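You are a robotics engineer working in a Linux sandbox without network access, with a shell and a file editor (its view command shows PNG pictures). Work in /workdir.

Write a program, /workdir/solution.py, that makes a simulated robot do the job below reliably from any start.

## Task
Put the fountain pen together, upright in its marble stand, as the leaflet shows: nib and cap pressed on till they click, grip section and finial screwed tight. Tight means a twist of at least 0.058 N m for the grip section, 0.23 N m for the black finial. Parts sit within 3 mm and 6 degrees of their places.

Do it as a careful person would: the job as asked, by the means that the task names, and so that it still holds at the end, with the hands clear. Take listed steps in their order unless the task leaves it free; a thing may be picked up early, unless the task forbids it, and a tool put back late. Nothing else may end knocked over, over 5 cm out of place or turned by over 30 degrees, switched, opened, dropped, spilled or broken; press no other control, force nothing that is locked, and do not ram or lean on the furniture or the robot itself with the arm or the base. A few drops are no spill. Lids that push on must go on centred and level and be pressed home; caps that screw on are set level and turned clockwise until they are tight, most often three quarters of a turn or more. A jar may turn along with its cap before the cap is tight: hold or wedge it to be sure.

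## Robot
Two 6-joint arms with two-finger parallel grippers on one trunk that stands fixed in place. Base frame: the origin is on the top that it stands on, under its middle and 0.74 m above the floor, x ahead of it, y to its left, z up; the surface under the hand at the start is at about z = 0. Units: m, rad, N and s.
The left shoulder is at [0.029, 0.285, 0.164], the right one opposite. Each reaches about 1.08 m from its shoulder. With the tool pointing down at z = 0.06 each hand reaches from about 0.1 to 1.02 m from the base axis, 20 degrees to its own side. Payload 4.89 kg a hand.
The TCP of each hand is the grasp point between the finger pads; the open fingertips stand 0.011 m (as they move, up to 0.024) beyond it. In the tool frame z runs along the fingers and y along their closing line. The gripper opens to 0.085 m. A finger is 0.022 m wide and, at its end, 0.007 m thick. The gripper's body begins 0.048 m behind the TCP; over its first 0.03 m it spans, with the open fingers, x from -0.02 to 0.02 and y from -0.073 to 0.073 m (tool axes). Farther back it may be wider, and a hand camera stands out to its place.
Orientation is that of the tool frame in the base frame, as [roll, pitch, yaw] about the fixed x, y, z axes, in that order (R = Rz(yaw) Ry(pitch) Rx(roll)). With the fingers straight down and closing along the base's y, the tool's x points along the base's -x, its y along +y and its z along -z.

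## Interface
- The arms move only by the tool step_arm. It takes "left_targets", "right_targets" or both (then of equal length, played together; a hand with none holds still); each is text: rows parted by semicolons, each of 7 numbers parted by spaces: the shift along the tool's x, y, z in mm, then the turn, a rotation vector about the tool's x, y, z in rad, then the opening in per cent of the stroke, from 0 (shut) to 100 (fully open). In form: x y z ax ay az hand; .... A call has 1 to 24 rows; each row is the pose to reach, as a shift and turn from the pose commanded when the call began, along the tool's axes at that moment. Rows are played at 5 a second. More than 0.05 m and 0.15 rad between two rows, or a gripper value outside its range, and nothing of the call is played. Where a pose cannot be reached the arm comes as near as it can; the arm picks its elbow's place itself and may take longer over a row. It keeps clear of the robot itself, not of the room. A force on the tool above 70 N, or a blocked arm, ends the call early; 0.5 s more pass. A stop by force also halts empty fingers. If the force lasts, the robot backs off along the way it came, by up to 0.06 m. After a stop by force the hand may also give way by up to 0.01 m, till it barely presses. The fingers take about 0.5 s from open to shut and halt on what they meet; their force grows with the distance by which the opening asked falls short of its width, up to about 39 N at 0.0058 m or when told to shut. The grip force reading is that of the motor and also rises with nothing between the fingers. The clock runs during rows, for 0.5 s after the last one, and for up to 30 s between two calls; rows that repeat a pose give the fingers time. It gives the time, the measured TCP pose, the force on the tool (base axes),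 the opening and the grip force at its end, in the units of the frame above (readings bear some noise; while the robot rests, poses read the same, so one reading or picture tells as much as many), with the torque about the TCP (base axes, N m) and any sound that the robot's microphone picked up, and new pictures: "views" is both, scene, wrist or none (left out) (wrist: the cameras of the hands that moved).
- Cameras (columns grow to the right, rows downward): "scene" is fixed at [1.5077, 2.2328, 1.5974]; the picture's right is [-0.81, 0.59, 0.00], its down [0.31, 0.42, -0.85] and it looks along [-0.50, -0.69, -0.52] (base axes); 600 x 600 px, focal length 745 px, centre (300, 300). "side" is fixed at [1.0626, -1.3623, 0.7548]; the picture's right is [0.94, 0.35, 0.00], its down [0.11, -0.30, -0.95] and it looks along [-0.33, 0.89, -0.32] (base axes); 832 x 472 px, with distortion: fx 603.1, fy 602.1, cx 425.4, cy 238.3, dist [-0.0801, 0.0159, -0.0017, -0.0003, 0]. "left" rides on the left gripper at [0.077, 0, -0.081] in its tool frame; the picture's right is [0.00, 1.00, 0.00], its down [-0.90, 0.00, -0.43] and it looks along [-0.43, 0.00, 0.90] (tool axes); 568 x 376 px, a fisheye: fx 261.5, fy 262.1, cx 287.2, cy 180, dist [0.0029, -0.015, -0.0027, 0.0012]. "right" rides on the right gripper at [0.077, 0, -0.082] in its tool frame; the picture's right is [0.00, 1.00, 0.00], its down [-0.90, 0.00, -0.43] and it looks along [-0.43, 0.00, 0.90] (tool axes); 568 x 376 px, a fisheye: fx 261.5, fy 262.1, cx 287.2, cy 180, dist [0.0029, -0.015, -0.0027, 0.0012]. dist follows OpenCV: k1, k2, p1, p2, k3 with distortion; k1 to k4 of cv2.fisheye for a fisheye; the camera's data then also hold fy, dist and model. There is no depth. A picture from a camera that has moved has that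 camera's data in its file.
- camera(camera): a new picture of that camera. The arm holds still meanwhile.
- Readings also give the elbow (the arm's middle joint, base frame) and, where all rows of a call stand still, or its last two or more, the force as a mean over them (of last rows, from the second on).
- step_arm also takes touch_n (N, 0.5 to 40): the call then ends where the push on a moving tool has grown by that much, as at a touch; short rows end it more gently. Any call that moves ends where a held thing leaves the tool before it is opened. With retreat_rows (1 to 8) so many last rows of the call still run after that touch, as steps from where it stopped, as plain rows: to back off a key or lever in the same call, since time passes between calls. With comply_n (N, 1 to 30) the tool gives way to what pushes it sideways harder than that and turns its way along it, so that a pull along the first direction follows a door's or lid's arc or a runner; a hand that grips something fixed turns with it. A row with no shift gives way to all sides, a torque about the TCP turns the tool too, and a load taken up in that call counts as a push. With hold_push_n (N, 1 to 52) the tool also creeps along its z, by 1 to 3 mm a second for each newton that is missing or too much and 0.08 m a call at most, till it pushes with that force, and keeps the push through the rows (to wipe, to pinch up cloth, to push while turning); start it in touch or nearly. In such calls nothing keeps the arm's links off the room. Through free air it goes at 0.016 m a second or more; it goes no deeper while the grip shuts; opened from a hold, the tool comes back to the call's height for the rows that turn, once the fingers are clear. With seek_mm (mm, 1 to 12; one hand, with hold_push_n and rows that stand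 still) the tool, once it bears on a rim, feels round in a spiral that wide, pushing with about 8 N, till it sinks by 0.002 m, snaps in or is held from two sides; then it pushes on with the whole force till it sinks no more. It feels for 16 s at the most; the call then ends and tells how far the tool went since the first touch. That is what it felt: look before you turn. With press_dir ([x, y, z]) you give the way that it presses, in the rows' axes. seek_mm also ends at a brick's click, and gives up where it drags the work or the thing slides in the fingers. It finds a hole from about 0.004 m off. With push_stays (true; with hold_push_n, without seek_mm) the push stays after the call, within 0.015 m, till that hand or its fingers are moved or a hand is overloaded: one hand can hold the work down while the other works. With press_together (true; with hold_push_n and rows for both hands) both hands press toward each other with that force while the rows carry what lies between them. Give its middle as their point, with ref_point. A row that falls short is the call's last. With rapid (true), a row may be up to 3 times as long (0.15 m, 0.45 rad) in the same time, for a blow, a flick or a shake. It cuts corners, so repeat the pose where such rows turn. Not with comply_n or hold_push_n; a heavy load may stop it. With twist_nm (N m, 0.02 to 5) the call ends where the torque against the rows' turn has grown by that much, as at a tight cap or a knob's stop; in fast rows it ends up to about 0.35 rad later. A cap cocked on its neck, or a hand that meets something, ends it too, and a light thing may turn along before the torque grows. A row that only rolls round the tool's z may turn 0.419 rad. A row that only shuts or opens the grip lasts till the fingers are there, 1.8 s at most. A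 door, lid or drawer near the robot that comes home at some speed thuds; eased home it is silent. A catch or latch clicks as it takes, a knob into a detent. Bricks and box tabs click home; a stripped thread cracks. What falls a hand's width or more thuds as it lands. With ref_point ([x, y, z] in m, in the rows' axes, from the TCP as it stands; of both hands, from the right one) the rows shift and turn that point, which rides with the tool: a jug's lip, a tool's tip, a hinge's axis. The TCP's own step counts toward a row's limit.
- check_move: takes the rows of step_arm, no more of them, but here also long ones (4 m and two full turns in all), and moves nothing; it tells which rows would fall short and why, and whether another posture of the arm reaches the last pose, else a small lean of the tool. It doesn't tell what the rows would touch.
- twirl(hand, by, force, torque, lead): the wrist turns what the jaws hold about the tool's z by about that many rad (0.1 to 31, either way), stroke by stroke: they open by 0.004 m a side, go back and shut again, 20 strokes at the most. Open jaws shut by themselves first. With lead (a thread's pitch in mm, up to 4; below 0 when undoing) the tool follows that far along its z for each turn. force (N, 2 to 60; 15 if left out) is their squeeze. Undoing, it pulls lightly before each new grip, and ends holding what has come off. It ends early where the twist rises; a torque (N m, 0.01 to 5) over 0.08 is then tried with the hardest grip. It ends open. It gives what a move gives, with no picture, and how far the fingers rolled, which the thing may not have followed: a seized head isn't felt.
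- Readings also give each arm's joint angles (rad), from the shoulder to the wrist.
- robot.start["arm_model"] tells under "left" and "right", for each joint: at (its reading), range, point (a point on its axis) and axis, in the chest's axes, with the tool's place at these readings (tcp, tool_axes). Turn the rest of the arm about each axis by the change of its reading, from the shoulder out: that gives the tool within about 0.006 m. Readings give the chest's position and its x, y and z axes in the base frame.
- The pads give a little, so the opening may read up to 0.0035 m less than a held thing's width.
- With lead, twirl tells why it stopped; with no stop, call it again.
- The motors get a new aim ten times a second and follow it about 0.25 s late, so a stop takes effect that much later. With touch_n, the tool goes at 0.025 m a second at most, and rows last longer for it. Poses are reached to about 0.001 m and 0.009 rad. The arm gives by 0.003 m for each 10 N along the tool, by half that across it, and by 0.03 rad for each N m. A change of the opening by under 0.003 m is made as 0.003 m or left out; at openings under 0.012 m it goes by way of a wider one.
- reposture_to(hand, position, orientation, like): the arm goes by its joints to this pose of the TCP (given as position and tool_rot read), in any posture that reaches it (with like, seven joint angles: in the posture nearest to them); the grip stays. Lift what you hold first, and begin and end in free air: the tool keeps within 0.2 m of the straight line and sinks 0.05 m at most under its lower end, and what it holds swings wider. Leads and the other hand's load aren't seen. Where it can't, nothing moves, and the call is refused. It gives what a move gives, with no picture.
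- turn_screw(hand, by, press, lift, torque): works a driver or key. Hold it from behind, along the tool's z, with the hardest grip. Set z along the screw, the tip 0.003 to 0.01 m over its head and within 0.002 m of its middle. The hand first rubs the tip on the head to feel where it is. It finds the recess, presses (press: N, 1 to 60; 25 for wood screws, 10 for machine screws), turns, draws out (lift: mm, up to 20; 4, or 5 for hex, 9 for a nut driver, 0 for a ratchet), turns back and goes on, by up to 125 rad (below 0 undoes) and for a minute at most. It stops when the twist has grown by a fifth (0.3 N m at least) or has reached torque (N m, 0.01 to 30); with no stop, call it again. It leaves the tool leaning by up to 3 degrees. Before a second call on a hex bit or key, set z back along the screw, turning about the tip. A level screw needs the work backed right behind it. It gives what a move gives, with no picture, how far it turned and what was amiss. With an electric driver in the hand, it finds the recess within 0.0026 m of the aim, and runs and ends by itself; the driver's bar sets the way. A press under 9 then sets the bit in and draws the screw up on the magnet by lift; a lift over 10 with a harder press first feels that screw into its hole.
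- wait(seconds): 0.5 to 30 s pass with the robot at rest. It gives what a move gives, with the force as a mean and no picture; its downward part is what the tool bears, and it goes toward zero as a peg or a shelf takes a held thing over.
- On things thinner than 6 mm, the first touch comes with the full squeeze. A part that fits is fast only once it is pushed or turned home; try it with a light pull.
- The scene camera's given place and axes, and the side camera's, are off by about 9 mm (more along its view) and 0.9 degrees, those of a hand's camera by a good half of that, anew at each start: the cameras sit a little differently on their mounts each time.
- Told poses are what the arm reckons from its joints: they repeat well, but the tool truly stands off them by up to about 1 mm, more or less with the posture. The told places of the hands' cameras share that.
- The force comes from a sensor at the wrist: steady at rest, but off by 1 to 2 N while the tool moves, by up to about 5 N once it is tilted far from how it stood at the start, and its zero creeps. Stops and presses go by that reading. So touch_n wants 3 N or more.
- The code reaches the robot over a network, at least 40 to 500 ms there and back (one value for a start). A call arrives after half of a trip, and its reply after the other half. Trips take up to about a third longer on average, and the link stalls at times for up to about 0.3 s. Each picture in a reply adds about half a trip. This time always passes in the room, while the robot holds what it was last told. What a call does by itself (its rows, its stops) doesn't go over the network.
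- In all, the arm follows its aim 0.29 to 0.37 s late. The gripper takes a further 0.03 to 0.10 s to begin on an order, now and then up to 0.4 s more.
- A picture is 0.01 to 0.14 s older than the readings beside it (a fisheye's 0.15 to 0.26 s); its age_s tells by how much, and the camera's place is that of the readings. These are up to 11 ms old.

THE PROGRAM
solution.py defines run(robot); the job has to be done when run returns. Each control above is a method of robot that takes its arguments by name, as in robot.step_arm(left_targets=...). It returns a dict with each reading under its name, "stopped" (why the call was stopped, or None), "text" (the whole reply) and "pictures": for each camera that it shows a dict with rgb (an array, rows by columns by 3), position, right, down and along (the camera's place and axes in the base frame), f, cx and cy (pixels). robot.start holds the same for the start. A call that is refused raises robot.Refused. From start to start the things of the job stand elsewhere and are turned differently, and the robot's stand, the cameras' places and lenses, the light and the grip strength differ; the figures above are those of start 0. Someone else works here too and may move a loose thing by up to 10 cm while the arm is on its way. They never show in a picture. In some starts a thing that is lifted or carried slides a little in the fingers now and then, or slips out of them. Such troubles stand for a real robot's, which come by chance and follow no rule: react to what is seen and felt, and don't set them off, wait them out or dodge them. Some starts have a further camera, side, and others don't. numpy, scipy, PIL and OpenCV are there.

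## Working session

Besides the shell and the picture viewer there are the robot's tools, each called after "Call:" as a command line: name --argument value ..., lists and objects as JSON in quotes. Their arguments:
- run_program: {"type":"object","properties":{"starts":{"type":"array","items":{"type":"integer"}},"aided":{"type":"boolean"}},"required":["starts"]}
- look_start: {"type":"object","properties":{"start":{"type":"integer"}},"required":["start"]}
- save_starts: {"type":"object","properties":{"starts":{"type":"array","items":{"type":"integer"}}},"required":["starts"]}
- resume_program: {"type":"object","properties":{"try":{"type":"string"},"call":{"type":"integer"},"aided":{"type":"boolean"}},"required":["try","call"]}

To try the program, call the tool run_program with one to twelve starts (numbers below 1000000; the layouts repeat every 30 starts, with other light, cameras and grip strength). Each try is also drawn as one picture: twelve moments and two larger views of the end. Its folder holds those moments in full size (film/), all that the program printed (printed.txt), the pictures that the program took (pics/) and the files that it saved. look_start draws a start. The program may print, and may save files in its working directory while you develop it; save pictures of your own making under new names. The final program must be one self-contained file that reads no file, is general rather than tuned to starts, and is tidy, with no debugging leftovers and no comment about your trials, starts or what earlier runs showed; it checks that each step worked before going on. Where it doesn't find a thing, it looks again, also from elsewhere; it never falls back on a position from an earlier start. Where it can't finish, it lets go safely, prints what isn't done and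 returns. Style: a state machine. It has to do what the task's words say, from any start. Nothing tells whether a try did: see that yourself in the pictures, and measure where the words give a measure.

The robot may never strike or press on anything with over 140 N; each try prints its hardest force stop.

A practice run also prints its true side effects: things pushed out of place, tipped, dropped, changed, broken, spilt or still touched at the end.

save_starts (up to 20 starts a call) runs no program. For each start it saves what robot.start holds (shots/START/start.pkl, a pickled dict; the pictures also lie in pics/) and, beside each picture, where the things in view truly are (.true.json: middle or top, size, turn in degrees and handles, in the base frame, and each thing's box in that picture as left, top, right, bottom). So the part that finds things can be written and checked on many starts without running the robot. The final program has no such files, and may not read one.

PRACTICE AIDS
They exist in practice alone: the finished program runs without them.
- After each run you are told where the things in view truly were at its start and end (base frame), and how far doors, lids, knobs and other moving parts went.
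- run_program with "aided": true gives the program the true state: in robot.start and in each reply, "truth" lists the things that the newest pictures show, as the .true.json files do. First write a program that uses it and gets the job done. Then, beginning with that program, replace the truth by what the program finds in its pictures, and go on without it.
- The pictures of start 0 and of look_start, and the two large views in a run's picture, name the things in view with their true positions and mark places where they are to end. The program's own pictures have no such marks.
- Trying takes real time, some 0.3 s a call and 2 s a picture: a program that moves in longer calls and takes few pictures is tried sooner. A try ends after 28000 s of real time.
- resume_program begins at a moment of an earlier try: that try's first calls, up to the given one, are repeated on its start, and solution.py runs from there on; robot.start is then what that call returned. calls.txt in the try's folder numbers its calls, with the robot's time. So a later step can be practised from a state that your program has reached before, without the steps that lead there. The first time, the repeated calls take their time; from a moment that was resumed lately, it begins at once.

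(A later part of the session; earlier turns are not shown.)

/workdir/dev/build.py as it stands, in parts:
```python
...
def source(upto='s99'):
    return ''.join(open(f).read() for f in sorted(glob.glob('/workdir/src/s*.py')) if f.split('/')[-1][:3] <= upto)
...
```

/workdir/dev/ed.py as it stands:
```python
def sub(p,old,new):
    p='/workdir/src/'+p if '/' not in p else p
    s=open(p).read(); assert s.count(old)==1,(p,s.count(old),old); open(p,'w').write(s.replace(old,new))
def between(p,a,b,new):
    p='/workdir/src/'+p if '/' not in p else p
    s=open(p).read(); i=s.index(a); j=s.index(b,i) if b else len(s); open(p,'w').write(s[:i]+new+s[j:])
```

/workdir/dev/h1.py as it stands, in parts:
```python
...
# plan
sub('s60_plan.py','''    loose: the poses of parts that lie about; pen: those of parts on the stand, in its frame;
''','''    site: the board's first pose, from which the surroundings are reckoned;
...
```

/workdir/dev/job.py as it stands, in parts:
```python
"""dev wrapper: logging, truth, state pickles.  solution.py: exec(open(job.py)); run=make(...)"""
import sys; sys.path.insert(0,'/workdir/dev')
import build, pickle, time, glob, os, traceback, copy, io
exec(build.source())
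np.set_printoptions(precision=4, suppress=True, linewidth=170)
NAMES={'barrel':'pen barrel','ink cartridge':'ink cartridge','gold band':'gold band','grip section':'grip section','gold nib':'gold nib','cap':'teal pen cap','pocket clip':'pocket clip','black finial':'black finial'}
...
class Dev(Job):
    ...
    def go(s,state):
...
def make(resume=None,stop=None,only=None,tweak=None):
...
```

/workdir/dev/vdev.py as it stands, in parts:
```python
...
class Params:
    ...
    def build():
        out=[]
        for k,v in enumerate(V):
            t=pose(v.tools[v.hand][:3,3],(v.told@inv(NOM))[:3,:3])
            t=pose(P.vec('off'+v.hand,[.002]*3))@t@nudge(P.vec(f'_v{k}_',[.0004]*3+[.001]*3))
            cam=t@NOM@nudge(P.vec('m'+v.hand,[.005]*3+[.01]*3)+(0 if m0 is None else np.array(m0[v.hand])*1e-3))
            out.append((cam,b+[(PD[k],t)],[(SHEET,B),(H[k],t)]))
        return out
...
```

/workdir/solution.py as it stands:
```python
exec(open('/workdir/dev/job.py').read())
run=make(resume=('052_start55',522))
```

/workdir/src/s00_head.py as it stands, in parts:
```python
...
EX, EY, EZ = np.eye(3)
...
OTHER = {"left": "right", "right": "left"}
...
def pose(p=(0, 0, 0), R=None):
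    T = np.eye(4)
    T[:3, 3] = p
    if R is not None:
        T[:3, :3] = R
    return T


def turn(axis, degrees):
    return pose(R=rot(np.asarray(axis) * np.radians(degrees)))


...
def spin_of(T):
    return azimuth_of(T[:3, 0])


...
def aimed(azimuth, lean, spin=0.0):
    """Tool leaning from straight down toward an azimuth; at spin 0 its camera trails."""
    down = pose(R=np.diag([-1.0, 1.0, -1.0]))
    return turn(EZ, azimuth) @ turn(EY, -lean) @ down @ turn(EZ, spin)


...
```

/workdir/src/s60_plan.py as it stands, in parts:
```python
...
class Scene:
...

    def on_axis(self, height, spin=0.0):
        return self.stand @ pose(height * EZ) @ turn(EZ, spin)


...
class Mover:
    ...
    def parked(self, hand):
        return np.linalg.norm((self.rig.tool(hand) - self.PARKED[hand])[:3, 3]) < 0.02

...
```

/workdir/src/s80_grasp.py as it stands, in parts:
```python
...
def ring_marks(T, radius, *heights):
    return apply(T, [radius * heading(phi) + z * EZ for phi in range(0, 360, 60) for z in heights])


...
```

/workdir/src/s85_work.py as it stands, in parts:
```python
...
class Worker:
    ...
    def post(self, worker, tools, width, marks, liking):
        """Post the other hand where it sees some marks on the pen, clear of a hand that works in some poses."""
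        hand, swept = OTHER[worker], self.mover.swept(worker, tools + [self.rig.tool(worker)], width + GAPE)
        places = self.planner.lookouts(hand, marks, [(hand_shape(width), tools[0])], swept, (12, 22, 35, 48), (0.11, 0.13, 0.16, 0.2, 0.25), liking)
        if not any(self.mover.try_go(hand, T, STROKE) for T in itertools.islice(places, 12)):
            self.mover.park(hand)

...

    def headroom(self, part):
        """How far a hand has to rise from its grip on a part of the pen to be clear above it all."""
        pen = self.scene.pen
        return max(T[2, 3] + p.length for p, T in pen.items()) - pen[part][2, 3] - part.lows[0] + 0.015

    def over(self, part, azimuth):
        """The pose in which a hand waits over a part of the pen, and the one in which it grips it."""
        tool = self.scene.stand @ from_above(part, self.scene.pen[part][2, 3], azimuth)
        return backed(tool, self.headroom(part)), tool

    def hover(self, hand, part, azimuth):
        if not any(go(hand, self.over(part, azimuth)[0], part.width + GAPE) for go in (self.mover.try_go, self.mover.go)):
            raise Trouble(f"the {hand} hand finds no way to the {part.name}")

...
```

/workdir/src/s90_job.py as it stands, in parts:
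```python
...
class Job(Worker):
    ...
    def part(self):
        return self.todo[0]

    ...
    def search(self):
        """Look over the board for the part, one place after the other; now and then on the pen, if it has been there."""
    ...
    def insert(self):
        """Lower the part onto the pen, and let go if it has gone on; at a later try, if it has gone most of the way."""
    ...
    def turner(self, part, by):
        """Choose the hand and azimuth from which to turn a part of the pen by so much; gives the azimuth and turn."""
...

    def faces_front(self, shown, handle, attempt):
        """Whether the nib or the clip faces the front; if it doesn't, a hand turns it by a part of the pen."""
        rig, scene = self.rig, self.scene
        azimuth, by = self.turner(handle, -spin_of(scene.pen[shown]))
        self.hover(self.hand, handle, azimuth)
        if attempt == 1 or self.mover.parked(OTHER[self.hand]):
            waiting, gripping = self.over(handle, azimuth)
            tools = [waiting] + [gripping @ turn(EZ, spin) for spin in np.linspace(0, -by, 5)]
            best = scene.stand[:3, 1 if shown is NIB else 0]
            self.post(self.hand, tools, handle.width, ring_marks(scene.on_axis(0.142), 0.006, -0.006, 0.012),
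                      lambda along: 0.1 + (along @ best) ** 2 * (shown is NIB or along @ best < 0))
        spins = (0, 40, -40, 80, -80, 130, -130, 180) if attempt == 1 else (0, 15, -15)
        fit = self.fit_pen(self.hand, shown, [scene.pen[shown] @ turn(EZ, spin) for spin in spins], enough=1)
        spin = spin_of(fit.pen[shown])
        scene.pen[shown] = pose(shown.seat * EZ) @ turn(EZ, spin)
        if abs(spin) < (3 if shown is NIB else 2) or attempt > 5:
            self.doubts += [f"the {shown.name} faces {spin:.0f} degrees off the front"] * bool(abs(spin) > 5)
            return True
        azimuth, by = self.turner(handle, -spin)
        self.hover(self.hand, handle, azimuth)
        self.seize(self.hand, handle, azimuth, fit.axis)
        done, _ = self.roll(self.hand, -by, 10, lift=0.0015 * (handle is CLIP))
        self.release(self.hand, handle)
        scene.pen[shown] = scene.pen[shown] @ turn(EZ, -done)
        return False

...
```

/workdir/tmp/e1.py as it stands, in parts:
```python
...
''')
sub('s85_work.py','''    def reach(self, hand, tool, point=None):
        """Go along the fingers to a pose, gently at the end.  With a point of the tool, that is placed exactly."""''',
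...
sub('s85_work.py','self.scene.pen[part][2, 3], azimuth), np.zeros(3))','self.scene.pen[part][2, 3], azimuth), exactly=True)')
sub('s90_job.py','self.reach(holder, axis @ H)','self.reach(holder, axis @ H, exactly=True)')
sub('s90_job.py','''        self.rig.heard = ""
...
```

```bash
cd /workdir; sed -n 30,200p src/s10_shape.py; cat src/s30_view.py
```

```text
        r, z = self.rz.T
        corners = np.vstack([np.c_[r, r, z], np.c_[-r, -r, z], self.low, self.high]
                            + [apply(T, shape.bounds) for shape, T in extras])
        self.bounds = np.array([corners.min(0), corners.max(0)])
        self.middle = self.bounds.mean(0)
        self.reach = np.linalg.norm(self.bounds[1] - self.middle)

    def drums(self):
        """(middle height, radius, half height) of drums that cover what is turned."""
        drums = [((z0 + z1) / 2, max(r0, r1), (z1 - z0) / 2) for (r0, z0), (r1, z1) in zip(self.rz, self.rz[1:]) if z1 > z0]
        return drums + [drum for shape, _, _ in self.extras for drum in shape.drums()]

    def boxes(self):
        return list(zip((self.low + self.high) / 2, (self.high - self.low) / 2))

    def balls(self):
        """Bare points on the shape, for when it is carried."""
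        points = [(r * np.cos(phi), r * np.sin(phi), z + end * half) for z, r, half in self.drums()
                  for end in (-1, 1) for phi in np.arange(6) * np.pi / 3]
        points += [middle + half * [1, side, end] for middle, half in self.boxes() for side in (-1, 1) for end in (-1, 0)]
        return np.c_[points, np.zeros(len(points))]

    def skin(self):
        """Points all over the shape, two millimetres apart or so."""
        points = [r * heading(phi) + z * EZ for a, b in zip(self.rz, self.rz[1:])
                  for r, z in np.linspace(a, b, int(np.linalg.norm(b - a) / 0.002) + 2) for phi in range(0, 360, 15)]
        points += [point for low, high in zip(self.low, self.high)
                   for point in grid(*[np.linspace(a, b, int((b - a) / 0.002) + 2) for a, b in zip(low, high)])]
        return np.vstack([points] + [apply(T, shape.skin()) for shape, T, _ in self.extras])

    def cast(self, eye, rays):
        """Distance to the first face that each ray meets, and that face's material."""
        hits, materials = [], []
        if len(self.rz):
            r0, z0 = self.rz[:-1].T
            dr, dz = np.diff(self.rz, axis=0).T
            k = dz * r0 + dr * (eye[2] - z0)
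            up = rays[:, 2:]
            a = dz ** 2 * (rays[:, :2] ** 2).sum(1, keepdims=True) - dr ** 2 * up ** 2
            b = dz ** 2 * (rays[:, :2] @ eye[:2])[:, None] - dr * up * k
            c = dz ** 2 * (eye[:2] @ eye[:2]) - k ** 2
            root = np.sqrt(np.maximum(b * b - a * c, 0))
            length = np.hypot(dr, dz)
            for sign in (-1, 1):
                t = (sign * root - b) / np.where(np.abs(a) < 1e-20, 1e-20, a)
                r = np.hypot(eye[0] + t * rays[:, :1], eye[1] + t * rays[:, 1:2]) - r0
                z = eye[2] + t * up - z0
                share = (r * dr + z * dz) / length ** 2
                on = (t > 0) & (share >= 0) & (share <= 1) & (np.abs(r * dz - z * dr) < 1e-6 * length)
                if self.shell:
                    on &= eye[0] + t * rays[:, :1] > 0
                hits.append(np.where(on, t, np.inf))
                materials.append(np.where(self.shell and sign > 0, BLACK, self.ring_material))
        if len(self.low):
            step = np.where(np.abs(rays) < 1e-12, 1e-12, rays)[:, None]
            t0, t1 = (self.low - eye) / step, (self.high - eye) / step
            enter, leave = np.minimum(t0, t1).max(2), np.maximum(t0, t1).min(2)
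            hits.append(np.where((enter < leave) & (enter > 0), enter, np.inf))
            materials.append(self.box_material)
        hits = np.hstack(hits)
        depth, material = hits.min(1), np.concatenate(materials)[hits.argmin(1)]
        for shape, _, into in self.extras:
            t, m = shape.cast(apply(into, eye), rays @ into[:3, :3].T)
            depth, material = np.minimum(t, depth), np.where(t < depth, m, material)
        return depth, material

    def outline(self, eye, gap):
        """Points about a gap apart on all rims, flanks and box edges, with their tangents."""
        points, tangents = [np.zeros((0, 3))], [np.zeros((0, 3))]

        def line(a, b):
            length = np.linalg.norm(b - a)
            n = min(int(length / gap + 0.5), 30)
            points.append(a + np.outer((np.arange(n) + 0.5) / max(n, 1), b - a))
            tangents.append(np.tile((b - a) / length, (n, 1)))

        for r, z in self.rz[self.rz[:, 0] > 0]:
            phi = np.linspace(0, 2 * np.pi, int(np.clip(2 * np.pi * r / gap, 8, 72)), endpoint=False)
            points.append(np.c_[r * np.cos(phi), r * np.sin(phi), np.full(len(phi), z)])
            tangents.append(np.c_[-np.sin(phi), np.cos(phi), 0 * phi])
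        for (r0, z0), (r1, z1) in zip(self.rz[:-1], self.rz[1:]):
            if z1 <= z0:
                continue
            cosine = (r0 + (r1 - r0) / (z1 - z0) * (eye[2] - z0)) / (np.hypot(*eye[:2]) + 1e-9)
            for sign in (-1, 1) if abs(cosine) < 1 else ():
                side = heading(np.degrees(np.arctan2(eye[1], eye[0]) + sign * np.arccos(cosine)))
                line(r0 * side + z0 * EZ, r1 * side + z1 * EZ)
            for side in (EY, -EY) if self.shell else ():
                line(r0 * side + z0 * EZ, r1 * side + z1 * EZ)
        for low, high, material in zip(self.low, self.high, self.box_material):
            for axis, signs in BOX_EDGES if material != DIM else ():
                start = np.where(signs > 0, high, low)
                line(start, np.where(np.arange(3) == axis, high, start))
        for shape, T, into in self.extras:
            more, directions = shape.outline(apply(into, eye), gap)
            points.append(apply(T, more))
            tangents.append(directions @ T[:3, :3].T)
        return np.vstack(points), np.vstack(tangents)


def trace(bodies, eye, rays):
    """Depth, material and index of the (shape, pose) body that each ray meets first."""
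    depth = np.full(len(rays), np.inf)
    material = np.full(len(rays), VOID)
    owner = np.full(len(rays), -1)
    for index, (shape, T) in enumerate(bodies):
        to_middle = apply(T, shape.middle) - eye
        near = np.flatnonzero(to_middle @ to_middle - (rays @ to_middle) ** 2 < shape.reach ** 2)
        if len(near):
            t, m = shape.cast(apply(inv(T), eye), rays[near] @ T[:3, :3])
            closer = t < depth[near]
            near = near[closer]
            depth[near], material[near], owner[near] = t[closer], m[closer], index
    return depth, material, owner


# ---------------------------------------------------------------------------
# Pictures of the hand cameras, and fitting shapes to their edges
# ---------------------------------------------------------------------------

FAR = 9.0
GLEAM = np.array([1.7, 1.5, 1.1])     # gold that mirrors a lamp
BLUR = 0.5      # by so many pixels a body may look too large or too small


def likeness(image):
    """For each material, how much each pixel of a balanced picture looks like it."""
    r, g, b = cv2.GaussianBlur(image, (0, 0), 0.7).transpose(2, 0, 1) + 0.05
    light = (r + g + b) / 3
    maps = np.zeros((len(COLOURS), *light.shape), np.float32)
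    maps[MAT] = ramp(np.abs(np.log(r / b)), 0.3, 0.15) * ramp(light, 0.45, 0.65) * ramp(light, 1.35, 1.15)
    streak = cv2.morphologyEx(np.minimum(b / g, 1), cv2.MORPH_BLACKHAT, np.ones((9, 9)))
    maps[GOLD] = np.maximum(ramp(b / g, 0.58, 0.38), ramp(streak, 0.12, 0.3)) * ramp(r / g, 0.85, 1.0)
    maps[WOOD] = ramp(r / b, 1.3, 1.7)
    maps[TEAL] = ramp(r / g, 0.78, 0.55) * ramp(b / g, 1.3, 1.1)
    maps[BLACK] = ramp(np.maximum(np.maximum(r, g), b), 0.68, 0.42) * (1 - maps[TEAL])
    maps[BLUE] = ramp(b / g, 1.2, 1.5)
    maps[WHITE] = ramp(light, 1.15, 1.35) * ramp(b / r, 0.55, 0.7)
    return maps


class View:
    """One picture, with its lens, the camera's pose and how the hands stood."""

    def __init__(self, picture, hand, tools, widths):
        self.hand, self.tools, self.widths = hand, tools, widths
        self.rgb = np.asarray(picture["rgb"], np.float32)
        self.focal = np.array([picture["f"], picture.get("fy", picture["f"])])
        self.centre = np.array([picture["cx"], picture["cy"]])
        self.dist = np.asarray(picture["dist"], float)
        self.T = pose(picture["position"], axes(picture["along"], picture["right"]))
        self.image = self.maps = self.broad = None
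        self.size = np.array(self.rgb.shape[1::-1])

    def bend(self, theta):
        s = theta * theta
        k = self.dist
        return theta * (1 + s * (k[0] + s * (k[1] + s * (k[2] + s * k[3]))))

    def pixel(self, local):
        r = np.hypot(local[..., 0], local[..., 1]) + 1e-12
        return self.centre + self.focal * local[..., :2] * (self.bend(np.arctan2(r, local[..., 2])) / r)[..., None]

    def project(self, points):
        return self.pixel(apply(inv(self.T), points))

    def rays(self, pixels):
        xy = (pixels - self.centre) / self.focal
        r = np.hypot(xy[..., 0], xy[..., 1]) + 1e-12
        table = np.linspace(0, 1.4, 400)
        theta = np.interp(r, self.bend(table), table)
        local = np.concatenate([xy * (np.sin(theta) / r)[..., None], np.cos(theta)[..., None]], -1)
        return local @ self.T[:3, :3].T

    def shows(self, pixels, border=4):
        """Which pixels lie inside the picture and its image circle."""
        inside = ((pixels > border) & (pixels < self.size - 1 - border)).all(-1)
        return inside & (np.linalg.norm(pixels - self.centre, axis=-1) < 0.49 * self.size[0] - border)

    def balance(self, points, grey=None):
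        """Scale the colours so that the mat, on which most of some points lie, reads (1, 1, 1).

        grey is the mat's colour in this camera's last picture; the new one is given back."""
        pixels = self.project(points)
        column, row = pixels[self.shows(pixels)].astype(int).T
        rgb = cv2.blur(self.rgb, (3, 3))[row, column] + 1
        rgb = rgb[rgb[:, 1] > 45]
        chroma = np.log(rgb / rgb[:, 1:2])
        if grey is None:
            blueness = chroma[:, 2] - chroma[:, 0]
            like = blueness > np.percentile(blueness, 85) - 0.1 if len(rgb) else blueness > 0
        else:
            like = np.abs(chroma - np.log(grey / grey[1])).max(1) < 0.07
        if like.sum() > 40:
            grey = np.exp(np.median(chroma[like], axis=0)) * np.percentile(rgb[like, 1], 60)
        self.develop(np.full(3, 128.0) if grey is None else grey)
        return grey

    def develop(self, grey):
        self.image = (self.rgb / grey).astype(np.float32)
        self.maps = likeness(self.image)
        reach = 0.02 * self.focal[0] / max(self.T[2, 3], 0.1) / 4
        self.broad = np.array([cv2.GaussianBlur(cv2.resize(m, tuple(self.size // 4 + 1), interpolation=cv2.INTER_AREA),
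                                                (0, 0), reach) for m in self.maps])

    def hands(self):
        return [(hand_shape(self.widths[hand]), self.tools[hand]) for hand in HANDS]

    def clear_depth(self, bodies):
        """For each pixel, how far the view is clear of some bodies; not at all, outside the picture."""
        coarse = np.dstack(np.meshgrid(np.arange(1.5, self.size[0], 4), np.arange(1.5, self.size[1], 4)))
        depth = trace(bodies, self.T[:3, 3], self.rays(coarse).reshape(-1, 3))[0].reshape(coarse.shape[:2])
        depth = np.where(self.shows(coarse), np.minimum(depth, FAR), 0)
        return cv2.erode(cv2.resize(depth, tuple(self.size), interpolation=cv2.INTER_NEAREST), np.ones((3, 3)))

    def sample(self, pixels):
        pixels = pixels.astype(np.float32)
        return cv2.remap(self.image, pixels[..., 0], pixels[..., 1], cv2.INTER_LINEAR,
                         borderMode=cv2.BORDER_REPLICATE)


def expected_edges(view, bodies, count):
    """The edges that the first so many bodies should show among all of them."""
    eye = view.T[:3, 3]
    owner, local, world, tangent = [], [], [], []
    for index, (shape, T) in enumerate(bodies[:count]):
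        gap = 2.5 * max(np.linalg.norm(apply(T, shape.middle) - eye), 0.04) / view.focal[0]
        points, tangents = shape.outline(apply(inv(T), eye), gap)
        owner.append(np.full(len(points), index))
        local.append(points)
        world.append(apply(T, points))
        tangent.append(tangents @ T[:3, :3].T)
    owner, local, world, tangent = (np.concatenate(a) for a in (owner, local, world, tangent))
    pixels = view.project(world)
    along = view.project(world + 1e-5 * tangent) - pixels
    normal = along[:, ::-1] * [1, -1] / (np.linalg.norm(along, axis=1, keepdims=True) + 1e-12)
    keep = view.shows(pixels)
    owner, local, world, pixels, normal = (a[keep] for a in (owner, local, world, pixels, normal))
    probes = pixels + np.array([-1.6, -0.08, 0.08, 1.6])[:, None, None] * normal
    depth, material, _ = (a.reshape(4, -1) for a in trace(bodies, eye, view.rays(probes).reshape(-1, 3)))
    in_front = np.abs(np.minimum(depth[1], depth[2]) - np.linalg.norm(world - eye, axis=1)) < 2.5 * MM
    contrast = np.abs(COLOURS[material[1]] - COLOURS[material[2]]).max(1) > 0.3
    contrast |= (material[1:3] == VOID).any(0) & (material[1] != material[2])
    keep = in_front & contrast & (material != DIM).all(0) & (material[0] == material[1]) & (material[2] == material[3])
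    flip = depth[1] > depth[2]
    normal = np.where(flip[:, None], -normal, normal)
    inner, outer = np.where(flip, material[[2, 1]], material[[1, 2]])
    return tuple(a[keep] for a in (owner, local, pixels, normal, inner, outer))


def falls(colours, a, b):
    """How steeply each row of colours goes over from a to b; not at all, where these are alike."""
    spread = 0.03 * np.eye(3) + 0.1 * (a[:, :, None] * a[:, None] + b[:, :, None] * b[:, None])
    weights = np.linalg.solve(spread, (a - b)[..., None])[..., 0]
    contrast = (weights * (a - b)).sum(1, keepdims=True)
    level = (colours * weights[:, None]).sum(2) * (contrast > 1) / (contrast + 1e-6)
    return (level[:, :-4] + level[:, 1:-3] - level[:, 3:-1] - level[:, 4:]) / 2


def seek_edges(view, pixels, normal, inner, outer, span):
    """How far along its normal each edge is really found, and how clearly (0: not at all)."""
    offsets = np.arange(-span - 2, span + 2.01, 0.5)
    across = pixels[:, None] + offsets[:, None] * normal[:, None]
    beside = 0.7 * (normal[:, ::-1] * [1, -1])[:, None]
    colours = (view.sample(across) + view.sample(across + beside) + view.sample(across - beside)) / 3
    behind = np.where((outer == VOID)[:, None], colours[:, -4:].mean(1), COLOURS[outer])
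    fall = falls(colours, COLOURS[inner], behind)
    gleams = (inner == GOLD) & ((colours[:, :len(offsets) // 2] > 0.85 * GLEAM).all(2).mean(1) > 0.3) & (outer != WHITE)
    fall = np.where(gleams[:, None], falls(colours, np.tile(GLEAM, (len(inner), 1)), behind), fall)
    offsets = offsets[2:-2]
    before, here, after = fall[:, :-2], fall[:, 1:-1], fall[:, 2:]
    merit = np.where((here >= before) & (here > after), here, 0) * np.exp(-0.5 * (offsets[1:-1] / (span + 1)) ** 2)
    column, row = np.moveaxis(np.clip(across + 0.5, 0, view.size - 1).astype(int), -1, 0)
    like = view.maps[inner[:, None], row, column]
    rows, best = np.arange(len(pixels)), (merit * (0.25 + np.maximum(like[:, :-6] - like[:, 6:], 0))).argmax(1)
    before, here, after = before[rows, best], here[rows, best], after[rows, best]
    found = offsets[1:-1][best] + 0.25 * (before - after) / np.minimum(before - 2 * here + after, -1e-6)
    clear = (merit[rows, best] > 0.08) & view.shows(pixels + found[:, None] * normal, 2)
    return np.where(clear, found, 0), np.where(clear, np.minimum(here / 0.3, 1), 0)


class Fit:
    """Fits parameters so that the edges of a model lie on those in some pictures.

    model(x) gives for each view the camera's pose, the bodies to fit and those that are only
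    in the way or behind.  x starts at zero; sigma is how far each entry is likely to be off.
    """

    def __init__(self, views, model, sigma, spans=(6, 4, 2.5, 2, 2)):
        self.views, self.model = views, model
        sigma = np.asarray(sigma, float)
        self.x = np.zeros(len(sigma))
        for span in spans:
            self.match(span)
            base = self.residuals(self.x)
            J = np.column_stack([(self.residuals(self.x + 1e-3 * s * e) - base) / 1e-3 for s, e in zip(sigma, np.eye(len(sigma)))]
                                + list(self.illusions()))
            prior, error = np.pad(self.x / sigma, (0, J.shape[1] - len(sigma))), base
            for scale in np.geomspace(span, 0.2 * span, 6):
                w = self.weight / (1 + (error / scale) ** 2) ** 2
                step = -np.linalg.solve(J.T @ (w[:, None] * J) + np.eye(len(prior)), J.T @ (w * base) + prior)
                error = base + J @ step
            self.x = self.x + step[:len(sigma)] * sigma
        self.agrees = np.exp(-(error / 0.9) ** 2) * (self.weight > 0)

    def match(self, span):
        self.edges, weight = [], []
        for view, (camera, fitted, rest) in zip(self.views, self.model(self.x)):
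            kept, view.T = view.T, camera
            owner, local, pixels, normal, inner, outer = expected_edges(view, fitted + rest, len(fitted))
            found = clear = np.zeros(0)
            if len(owner):
                found, clear = seek_edges(view, pixels, normal, inner, outer, span)
            view.T = kept
            self.edges.append((owner, local, pixels + found[:, None] * normal, normal))
            weight.append(clear * np.where(outer == VOID, 0.5, 1.0))
        self.weight = np.concatenate(weight)
        self.owner = np.concatenate([edges[0] for edges in self.edges])
        self.seen_by = np.concatenate([np.full(len(e[0]), i) for i, e in enumerate(self.edges)])

    def illusions(self):
        """How the residuals change where a body looks thicker or larger in one picture than it is."""
        pixels, normal = (np.vstack([edges[i] for edges in self.edges]) for i in (2, 3))
        outline = 100 * self.seen_by + self.owner
        for own in outline == np.unique(outline)[:, None]:
            outward = pixels - pixels[own].mean(0)
            yield BLUR * own
            yield BLUR * own * (outward * normal).sum(1) / np.sqrt((outward[own] ** 2).sum(1).mean() + 1)

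    def residuals(self, x):
        out = []
        for view, (camera, fitted, _), (owner, local, target, normal) in zip(self.views, self.model(x), self.edges):
            T = (inv(camera) @ np.array([T for _, T in fitted]))[owner]
            pixels = view.pixel((T[:, :3, :3] @ local[..., None])[..., 0] + T[:, :3, 3])
            out.append(((pixels - target) * normal).sum(1))
        return np.concatenate(out)

    def support(self, body=None, view=None):
        """The share of the expected edges that were found in place, and their number."""
        chosen = np.ones(len(self.owner), bool)
        if body is not None:
            chosen &= self.owner == body
        if view is not None:
            chosen &= self.seen_by == view
        found = self.agrees[chosen].sum()
        return found / max(chosen.sum(), 1), found
```

```bash
cd /workdir; cat src/s70_find.py
```

```text
# ---------------------------------------------------------------------------
# Finding the board and the parts in pictures
# ---------------------------------------------------------------------------

VIEW_SIGMA = [0.0004] * 3 + [0.001] * 3
AROUND = np.array([EX, -EX, EY, -EY])
RING = np.array([[x, y, 0] for x in (-1, 0, 1) for y in (-1, 0, 1) if x or y])
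PEG_MIDDLES = np.array([apply(T, shape.middle) for shape, T in PEGS])
# Points by whose colours the stand and the board are found.
STAND_MARKS = [(RING * [0.03, 0.04, 0] + 0.022 * EZ, WHITE), (np.outer([0.034, 0.042, 0.05], EZ), GOLD),
               (RING * [0.065, 0.075, 0], MAT)]
PEG_MARKS = [(PEG_MIDDLES, WOOD), (PEG_MIDDLES * [1, 1, 0] - 0.035 * EX, MAT)]


def mat_points(board):
    return apply(board, grid(np.arange(-0.15, 0.18, 0.01), np.arange(-0.35, 0.36, 0.01), [0.0]))


class Search:
    """Scores poses of a body by the colours in some pictures, leaving out what other bodies hide."""

    def __init__(self, views, hiding=()):
        self.views = views
        self.depths = [view.clear_depth(view.hands() + list(hiding)) for view in views]

    def pixels(self, index, points, alone=False):
        """Rows and columns of some points in a picture, and which show there (alone: with no other body behind)."""
        view = self.views[index]
        column, row = np.moveaxis(np.clip(view.project(points) + 0.5, 0, view.size - 1).astype(int), -1, 0)
        needed = FAR if alone else np.linalg.norm(points - view.T[:3, 3], axis=-1)
        return row, column, self.depths[index][row, column] >= needed

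    def best_views(self, part, T):
        """The indices of the three nearest pictures that show enough of a part."""
        points = apply(T, part.skin[::7])
        distances = [np.linalg.norm(view.T[:3, 3] - part.middle(T)) for view in self.views]
        return [index for index in np.argsort(distances) if self.pixels(index, points)[2].mean() > 0.4][:3]

    def colour(self, index, part, T):
        """How well a picture has a part's colours where it should show it."""
        view = self.views[index]
        points, materials = surface(part.shape, T, view.T[:3, 3])
        row, column, shows = self.pixels(index, apply(T, points))
        return view.maps[materials, row, column][shows].sum() / (shows.sum() + 1)

    def shares(self, poses, points, materials, surround=0.0):
        """For each pose, how well some points look like their materials (more than their surroundings do)."""
        world = points @ poses[:, :3, :3].transpose(0, 2, 1) + poses[:, None, :3, 3]
        like, shown = [], []
        for index, view in enumerate(self.views):
            row, column, shows = self.pixels(index, world, alone=True)
            like.append(view.maps[materials, row, column] - surround * view.broad[materials, row // 4, column // 4])
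            shown.append(shows)
        like, shown = np.array(like), np.array(shown)
        return (like * shown).sum((0, 2)) / (shown.sum((0, 2)) + 0.1) * np.minimum(shown.any(0).mean(1) + 0.4, 1)


def find_marks(views, marks, yaws):
    """The pose, on the mat's level, in which some (points, material) marks look most like their materials; or None."""
    search = Search(views)

    def best(xs, ys, yaws):
        poses = np.array([turn(EZ, yaw) for yaw in yaws])[None].repeat(len(xs) * len(ys), 0)
        poses[:, :, :3, 3] = grid(xs, ys, [MAT_TOP])[:, None]
        poses = poses.reshape(-1, 4, 4)
        merit = np.prod([search.shares(poses, *group) + 0.05 for group in marks], axis=0)
        return poses[merit.argmax()], merit.max()

    rough = best(np.arange(0.3, 0.8, 0.006), np.arange(-0.35, 0.35, 0.006), sorted(yaws, key=abs))[0]
    near = np.arange(-0.012, 0.0121, 0.002)
    T, merit = best(rough[0, 3] + near, rough[1, 3] + near, spin_of(rough) + np.array(sorted(range(-12, 13), key=abs)))
    return T if merit > 0.47 ** len(marks) else None


def calibrate(rig, scene, views):
    """Fit the board's pose, how the cameras sit on the hands, and how far the hands stand off their told poses."""
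    sigma = [0.01, 0.01, 0.02] + ([0.001, 0.001, 0.0004] + [0.005] * 3 + [0.01] * 3) * 2 + VIEW_SIGMA * len(views)

    def unpack(x):
        by_hand = dict(zip(HANDS, x[3:21].reshape(2, 9)))
        return (scene.board @ planar(*x[:3]), {hand: by_hand[hand][:3] for hand in HANDS},
                {hand: rig.mount[hand] @ nudge(by_hand[hand][3:]) for hand in HANDS})

    def model(x):
        board, offset, mount = unpack(x)
        fixtures = [(shape, board @ T) for shape, T in PEGS + STAND]
        rest = [(SHEET, board)] + [(part.shape, board @ part.holder) for part in PARTS if part.holder is not None]
        out = []
        for view, error in zip(views, x[21:].reshape(-1, 6)):
            tool = shifted(view.tools[view.hand], offset[view.hand]) @ nudge(error)
            out.append((tool @ mount[view.hand], [(hand_shape(view.widths[view.hand]), tool)] + fixtures, rest))
        return out

    fit = Fit(views, model, sigma, spans=(14, 12, 10, 8, 6, 4, 3, 2, 2))
    for view, (camera, fitted, _) in zip(views, model(fit.x)):
        view.T, view.tools[view.hand] = camera, fitted[0][1]
    scene.board, offset, rig.mount = unpack(fit.x)
    scene.site = scene.stand = scene.board
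    rig.offset = {hand: rig.offset[hand] + offset[hand] for hand in HANDS}
    return fit


def track(T, bodies, rest, views, doubt=1.0):
    """The pose of some bodies on the level, followed where pictures show them a little elsewhere; None if far off."""
    def model(x):
        carried = [(shape, T @ planar(*x[:3]) @ inv(T) @ place) for shape, place in bodies]
        return [(view.T @ nudge(error), carried, rest + view.hands()) for view, error in zip(views, x[3:].reshape(-1, 6))]

    fit = Fit(views, model, [0.004, 0.004, 0.01 * doubt] + VIEW_SIGMA * len(views), spans=(10, 7, 5, 3, 2))
    share, count = fit.support()
    if share > 0.5 and count > 130 / np.sqrt(doubt) and np.linalg.norm(fit.x[:3] * [1, 1, 0.2]) > 0.002:
        return T @ planar(*fit.x[:3])
    return T if share > 0.3 or len(fit.owner) < 120 else None


def follow(scene, views, doubt=1.0):
    """Check the poses of the board and the stand against some pictures."""
    board = track(scene.board, scene.pegs(), scene.on_stand() + scene.lying_about() + [(SHEET, scene.board)], views, doubt)
    if board is None:
        raise Moved("the board is not where it was")
    scene.move_board(board)
    stand = track(scene.stand, scene.on_stand(), scene.pegs() + scene.lying_about() + [(SHEET, board)], views, doubt)
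    if stand is None:
        raise Moved("the stand is not where it was")
    scene.stand = stand


def surface(shape, T, eye):
    """Points on a shape as an eye sees it, and their materials."""
    eye = apply(inv(T), eye)
    line = np.linspace(-shape.reach, shape.reach, 60)
    rays = unit(shape.middle + grid(line, line, [0.0]) @ axes(shape.middle - eye, [0.3, 0.5, 0.8]).T - eye)
    depth, material = shape.cast(eye, rays)
    hit = np.flatnonzero(np.isfinite(depth))
    weight = np.bincount(material[hit])[material[hit]] ** -0.5
    chosen = np.random.default_rng(0).choice(hit, 64, p=weight / weight.sum())
    return eye + rays[chosen] * depth[chosen, None], material[chosen]


def ground(board, points):
    """The height of what lies under some points: the marble, the mat or the top."""
    local = apply(inv(board), points)[..., :2]
    on = [((local > shape.bounds[0, :2]) & (local < shape.bounds[1, :2])).all(-1) for shape in (MARBLE, SHEET)]
    return np.select(on, [MAT_TOP + MARBLE.bounds[1, 2], MAT_TOP], 0.0)


def sunk(part, T, board):
    """How deep a part in some pose would reach into what lies under it."""
    points = apply(T, part.balls[:, :3])
    inset = [ground(board, points + by) for by in 3 * MM * AROUND]
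    return (np.min(inset, axis=0) - points[:, 2]).max()


def guesses(part, search, board):
    """(merit, pose) for the ways in which a part may lie where the pictures show its colour."""
    found = []
    for rest in [*part.rests, *part.slants]:
        points, materials = surface(part.shape, rest, EZ)
        colour = np.bincount(materials).argmax()
        own = apply(rest, points[materials == colour])
        anchor = own[np.linalg.norm(own - own.mean(0), axis=1).argmin()]
        spots = []
        for view, depth in zip(search.views, search.depths):
            rays = view.rays(np.argwhere((view.maps[colour] > 0.6) & (depth >= FAR))[:, ::-1].astype(float))
            rays = rays[rays[:, 2] < -0.45]
            for level in (0.0, MAT_TOP, MAT_TOP + MARBLE.bounds[1, 2]):
                hits = view.T[:3, 3] + rays * ((level + anchor[2] - view.T[2, 3]) / rays[:, 2:])
                hits[:, 2] = level
                local = np.abs(apply(inv(board), hits)[:, :2] - [0.01, 0])
                borne = np.abs([ground(board, hits + by) - level for by in 0.012 * AROUND]).min(0) < MM
                spots.append(hits[borne & (local < [0.2, 0.5]).all(1)])
        spots = np.vstack(spots)
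        spots = spots[np.unique((spots[:, :2] // 0.0025) @ [1, 1000], return_index=True)[1]]
        if not len(spots):
            continue
        at_spots = np.tile(pose(anchor[2] * EZ), (len(spots), 1, 1))
        at_spots[:, :3, 3] += spots
        spots = spots[np.argsort(-search.shares(at_spots, MM * AROUND, colour, 1.0))[:300]]
        yaws = [0] if abs(rest[2, 2]) > 0.99 and not part.front else np.arange(0, 360, 10)
        poses = np.array([turn(EZ, yaw) @ shifted(rest, -anchor * [1, 1, 0]) for yaw in yaws])[None].repeat(len(spots), 0)
        poses[:, :, :3, 3] += spots[:, None]
        rough = search.shares(poses.reshape(-1, 4, 4), points[:16], materials[:16], 1.0).reshape(len(spots), -1)
        poses = poses[np.arange(len(spots))[:, None], np.argsort(-rough)[:, :3]].reshape(-1, 4, 4)
        found += zip(search.shares(poses, points, materials, 1.0), poses)
    return sorted(found, key=lambda guess: -guess[0])


def apart(part, A, B):
    return np.linalg.norm(part.middle(A) - part.middle(B))


def alike(part, A, B):
    """Whether two poses of a part are near enough to lead to the same fit."""
    turned_alike = angle(A[:3, 2], B[:3, 2]) < 30 and not (part.front and angle(A[:3, 0], B[:3, 0]) > 50)
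    return turned_alike and apart(part, A, B) < 0.007


def levelled(part, T):
    """A pose tipped about the part's middle into the nearest of its rests."""
    up, ups = T[2, :3], [rest[2, :3] for rest in part.rests]
    if not part.front:
        ups = [np.hypot(*u[:2]) * heading(azimuth_of(up)) + u[2] * EZ for u in ups]
    nearest = max(ups, key=lambda u: u @ up)
    axis = np.cross(nearest, up)
    return T @ about(part.shape.middle, [0, 0, 0, *axis / (np.linalg.norm(axis) + 1e-12) * np.radians(angle(nearest, up))])


def grounded(part, T, board):
    return shifted(T, sunk(part, T, board) * EZ)


def settled(part, T, board):
    """A fitted pose, put exactly into a rest if it is near enough to one."""
    rest = grounded(part, levelled(part, T), board)
    near = angle(rest[:3, 2], T[:3, 2]) < 5 and angle(rest[:3, 0], T[:3, 0]) < 18 and apart(part, rest, T) < 0.002
    return rest if near else T


def refine(part, T, views, others, level=False):
    """Fit a loose part's pose, or only slide it on the level; the last picture counts as exact."""
    middle = part.middle(T)
    sigma = [0.003, 0.003, 1e-6, 1e-6, 1e-6, 0.1, 1e-6] if level else [0.003, 0.003, 0.001, 0.08, 0.08, 0.15, 0.3]
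    sigma[6] = sigma[6] if part.front else 1e-6
    rests = [others + view.hands() for view in views]

    def placed_by(x):
        return about(middle, x[:6]) @ T @ pose(R=rot(x[6] * EZ))

    def model(x):
        body, errors = [(part.shape, placed_by(x))], np.append(x[7:], [0, 0, 0]).reshape(-1, 3)
        return [(shifted(view.T, error), body, rest) for view, error, rest in zip(views, errors, rests)]

    fit = Fit(views, model, sigma + [0.0004] * 3 * (len(views) - 1), spans=(5, 3.5, 2.5, 2, 2))
    return placed_by(fit.x), fit


def sightings(part, search, board, fixed):
    """(merit, pose) of the places where the pictures may show a loose part, among bodies known for sure."""
    starts, solids = [], Solids.of(fixed)
    for merit, T in guesses(part, search, board):
        if merit < 0.15 or len(starts) == 16:
            break
        near = [other for other in starts if apart(part, T, other) < 0.035]
        if len(near) < 6 and not any(alike(part, T, other) for other in near):
            starts.append(T)

    def judge(start, at_home=False):
        views = search.best_views(part, start)
        if not views:
            return 0.0, start
        T, fit = refine(part, start, [search.views[i] for i in views[::-1]], fixed + [(SHEET, board)], level=at_home)
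        share, count = fit.support()
        colour = np.mean(sorted(search.colour(i, part, T) for i in views)[-2:])
        depth, room = sunk(part, T, board), solids.room(placed(T, part.balls))
        likely = 1.3 if at_home else ramp(depth, -0.02, -0.004) * ramp(depth, 0.007, 0.003) * ramp(room, -0.005, -0.002)
        return share * min(count / 25, 1) * (0.3 + 0.7 * colour) * likely, T

    found = sorted(map(judge, starts), key=lambda sighting: -sighting[0])
    found += [judge(part.end_for_end(T)) for _, T in found[:2] if part in (GRIP, FINIAL)]
    return found if part.holder is None else [judge(board @ part.holder, at_home=True)] + found


def locate(scene, views, parts):
    """For each of some loose parts that the pictures may show: (merit, pose).  No two get the same thing."""
    fixed = scene.bodies(without=parts)
    search = Search(views, [body for body in fixed if body[0] is not MARBLE])
    found = [(merit, part, T) for part in parts for merit, T in sightings(part, search, scene.board, fixed)]
    seen = {}
    for merit, part, T in sorted(found, key=lambda sighting: -sighting[0]):
        taken = [Solids.of([(other.shape, place)]).distances(apply(T, part.skin)).min(0) < MM
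                 for other, (_, place) in seen.items()]
        if part not in seen and all(inside.mean() < 0.15 for inside in taken):
            seen[part] = merit, settled(part, T, scene.board)
    return seen
```

```bash
cd /workdir; cat > dev/spinerr.py <<'EOF'
import re,sys,glob
for key in ('nib FACE','clip FACE','nial REFACE','nial SQUARE'):
    out=[]
    for f in sorted(glob.glob(f'/workdir/runs/{sys.argv[1]}*/log.txt')):
        tag='';o=[]
        for l in open(f):
            if not l.startswith(' '): tag=l
            m=re.search(r'fit #\d+ ([\d.]+)/(\d+).*spin (-?\d+).*TRUE.* y(-?[\d.]+)',l)
            if m and tag.startswith(key): o.append('%d'%((int(m[3])-float(m[4])+180)%360-180))
        out.append(f.split('start')[1].split('/')[0]+':'+','.join(o))
    print(key,' '.join(out))
EOF
python dev/spinerr.py 052; ls -la runs/05[01]*/ runs/04[5-9]*/ | grep -i "views\|runs" | head -30
```

```text
nib FACE 34:-4,-4 42:1,0 43:4,0,-2 45:24,-1,-2 49:3,-4,0,2 50:-1,-8,1,-6,0,0 51:4,1 55:26,1,-1 56:-4,-1 57:-5,0,1
clip FACE 34:0,-1 42:0,-2,0 43:1,1 45:0,0 49:0,0,0 50:0,-1 51:0,0 55:2 56:0,-1 57:-2,-1
nial REFACE 34:-1 42:1 43:-2,1 45:0 49:0 50:-3,-1,-4,-5 51:0 55:3,2 56:0 57:-41,0,-2
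nial SQUARE 34:-1,-2 42:-1 43:-1,0 45:-2,-2 49:-1,1 50:-1,0 51:0,0 55:1,0 56:0,0 57:-1,1
runs/045_start11/:
runs/046_start6/:
runs/047_start6/:
runs/048_start7/:
-rw-r--r--  1 agent agent       5 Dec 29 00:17 views.pkl
runs/049_start7/:
-rw-r--r--  1 agent agent 17486247 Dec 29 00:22 views.pkl
runs/050_start7/:
-rw-r--r--  1 agent agent 18148109 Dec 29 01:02 views.pkl
runs/051_start7/:
-rw-r--r--  1 agent agent 1295261 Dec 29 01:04 views.pkl
```

```bash
cd /workdir/dev; cat > ../tmp/e2.py <<'EOF'
from ed import *
between('s90_job.py','    def faces_front','        spins = (0, 40','''    def faces_front(self, shown, handle, attempt):
        """Whether the nib or the clip faces the front; if it doesn't, a hand turns it by a part of the pen.

        The nib's turn shows best from straight above, the clip's from the front."""
        scene = self.scene
        azimuth, by = self.turner(handle, -spin_of(scene.pen[shown]))
        if shown is CLIP or not self.overlook(self.hand, azimuth):
            self.hover(self.hand, handle, azimuth)
        if shown is CLIP and (attempt == 1 or self.mover.parked(OTHER[self.hand])):
            waiting, gripping = self.over(handle, azimuth)
            tools = [waiting] + [gripping @ turn(EZ, spin) for spin in np.linspace(0, -by, 5)]
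            self.post(self.hand, tools, handle.width, ring_marks(scene.on_axis(0.142), 0.006, -0.006, 0.012),
                      lambda along: 0.1 + min(along @ scene.stand[:3, 0], 0) ** 2)
''')
sub('s90_job.py','if abs(spin) < (3 if shown is NIB else 2) or attempt > 5:','if abs(spin) < 2 or attempt > 5:')
sub('s85_work.py','''    def headroom(self, part):
        """How far a hand has to rise from its grip on a part of the pen to be clear above it all."""
        pen = self.scene.pen
        return max(T[2, 3] + p.length for p, T in pen.items()) - pen[part][2, 3] - part.lows[0] + 0.015
''','''    def overlook(self, hand, azimuth):
        """Bring a hand's camera right over the pen, if it gets there."""
        eye = self.scene.on_axis(self.scene.pen_top() + 0.06)
        return any(self.mover.go(hand, eye @ aimed(azimuth + aside, 0) @ pose(-MOUNT[:3, 3])) for aside in (0, 40, -40, 80, -80))

    def headroom(self, part):
        """How far a hand has to rise from its grip on a part of the pen to be clear above it all."""
        return self.scene.pen_top() - self.scene.pen[part][2, 3] - part.lows[0] + 0.015
''')
sub('s60_plan.py','''    def on_axis(self, height''','''    def pen_top(self):
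        return max(T[2, 3] + part.length for part, T in self.pen.items())

    def on_axis(self, height''')
EOF
PYTHONPATH=. python ../tmp/e2.py
cat > mk.py <<'EOF'
"""mk.py dev|final : write /workdir/solution.py"""
import sys,build
src=build.source()
if sys.argv[1]=='dev':
    job=open('/workdir/dev/job.py').read().replace("import sys; sys.path.insert(0,'/workdir/dev')\n",'').replace('import build, ','import ').replace('exec(build.source())\n','')
    src+='\n\n'+job+'\nrun=make(%s)\n'%(sys.argv[2] if len(sys.argv)>2 else '')
open('/workdir/solution.py','w').write(src); compile(src,'solution','exec')
EOF
cat > ../tmp/e3.py <<'EOF'
p='/workdir/src/s00_head.py'; s=open(p).read()
doc='''"""Puts a fountain pen together, upright in its marble stand, with two arms and their hand cameras.

The order is the leaflet's: barrel, cartridge, band, grip section (screwed), nib (clicked), cap
(clicked), clip and finial (screwed).  Things are found by their colours, and placed exactly by
fitting their shapes to the edges in the pictures.  The state machine is the class Job, at the end.
"""

'''
if not s.startswith('"""'): open(p,'w').write(doc+s)
EOF
python ../tmp/e3.py; bash runsim.sh 0 "2 9 14" "10 17 23"
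```

```text
2 |rrel R0 a16/78 |idge R0 a11/78 |band R0 a13/96 |tion L45 a11/101 |nib L45 a11/89 p11/76 f58/37!! |cap L45 a11/88 |clip L45 a11/106 f10/125 |nial L0 a11/63 r10/111 s10/112 rows 3221 30s
9 |rrel R0 a16/78 |idge R0 a11/78 |band R0 a13/96 |tion L45 a11/101 |nib L45 a11/89 p11/76 f60/39!! |cap L45 a11/84 p11/99 |clip R45 a11/122 f10/114 |nial L0 a11/100 r10/111 s10/112 rows 3208 25s
14 |rrel R0 a16/78 |idge R0 a11/78 |band R0 a13/96 |tion L45 a11/101 |nib L45 a11/89 p11/76 f58/37!! |cap R45 a11/88 |clip L45 a11/106 f10/125 |nial R0 a11/88 r10/111 s10/112 rows 3259 31s
10 |rrel R0 a20/72 |idge R0 a11/63 |band R0 a25/90 |tion R90 a11/95 |nib R90 a11/93 f56/34!! |cap R60 a11/81 p11/49 |clip R45 a11/121 f23/92 |nial L0 a11/98 r10/118 s10/119 rows 3403 56s
17 |rrel R0 a16/78 |idge R15 a11/88 |band R0 a11/101 |tion L90 a11/94 |nib L90 a11/91 f54/31!! |cap L45 a11/82 |clip L45 a11/97 f23/90 |nial L0 a20/102 r19/101 s10/121 rows 3343 65s
23 |rrel R0 a16/78 |idge R0 a11/78 |band R0 a13/96 |tion L90 a11/84 |nib L90 a11/89 p11/81 f58/37!! |cap L75 a11/90 p11/82 |clip R70 a11/93 f10/125 |nial R0 a11/100 r10/111 s10/112 rows 3422 27s
```

```bash
cd /workdir/dev; python mk.py dev; rm -rf ../tmp/src_055; cp -r ../src ../tmp/src_055; wc -l ../solution.py
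```

```text
2481 ../solution.py
```

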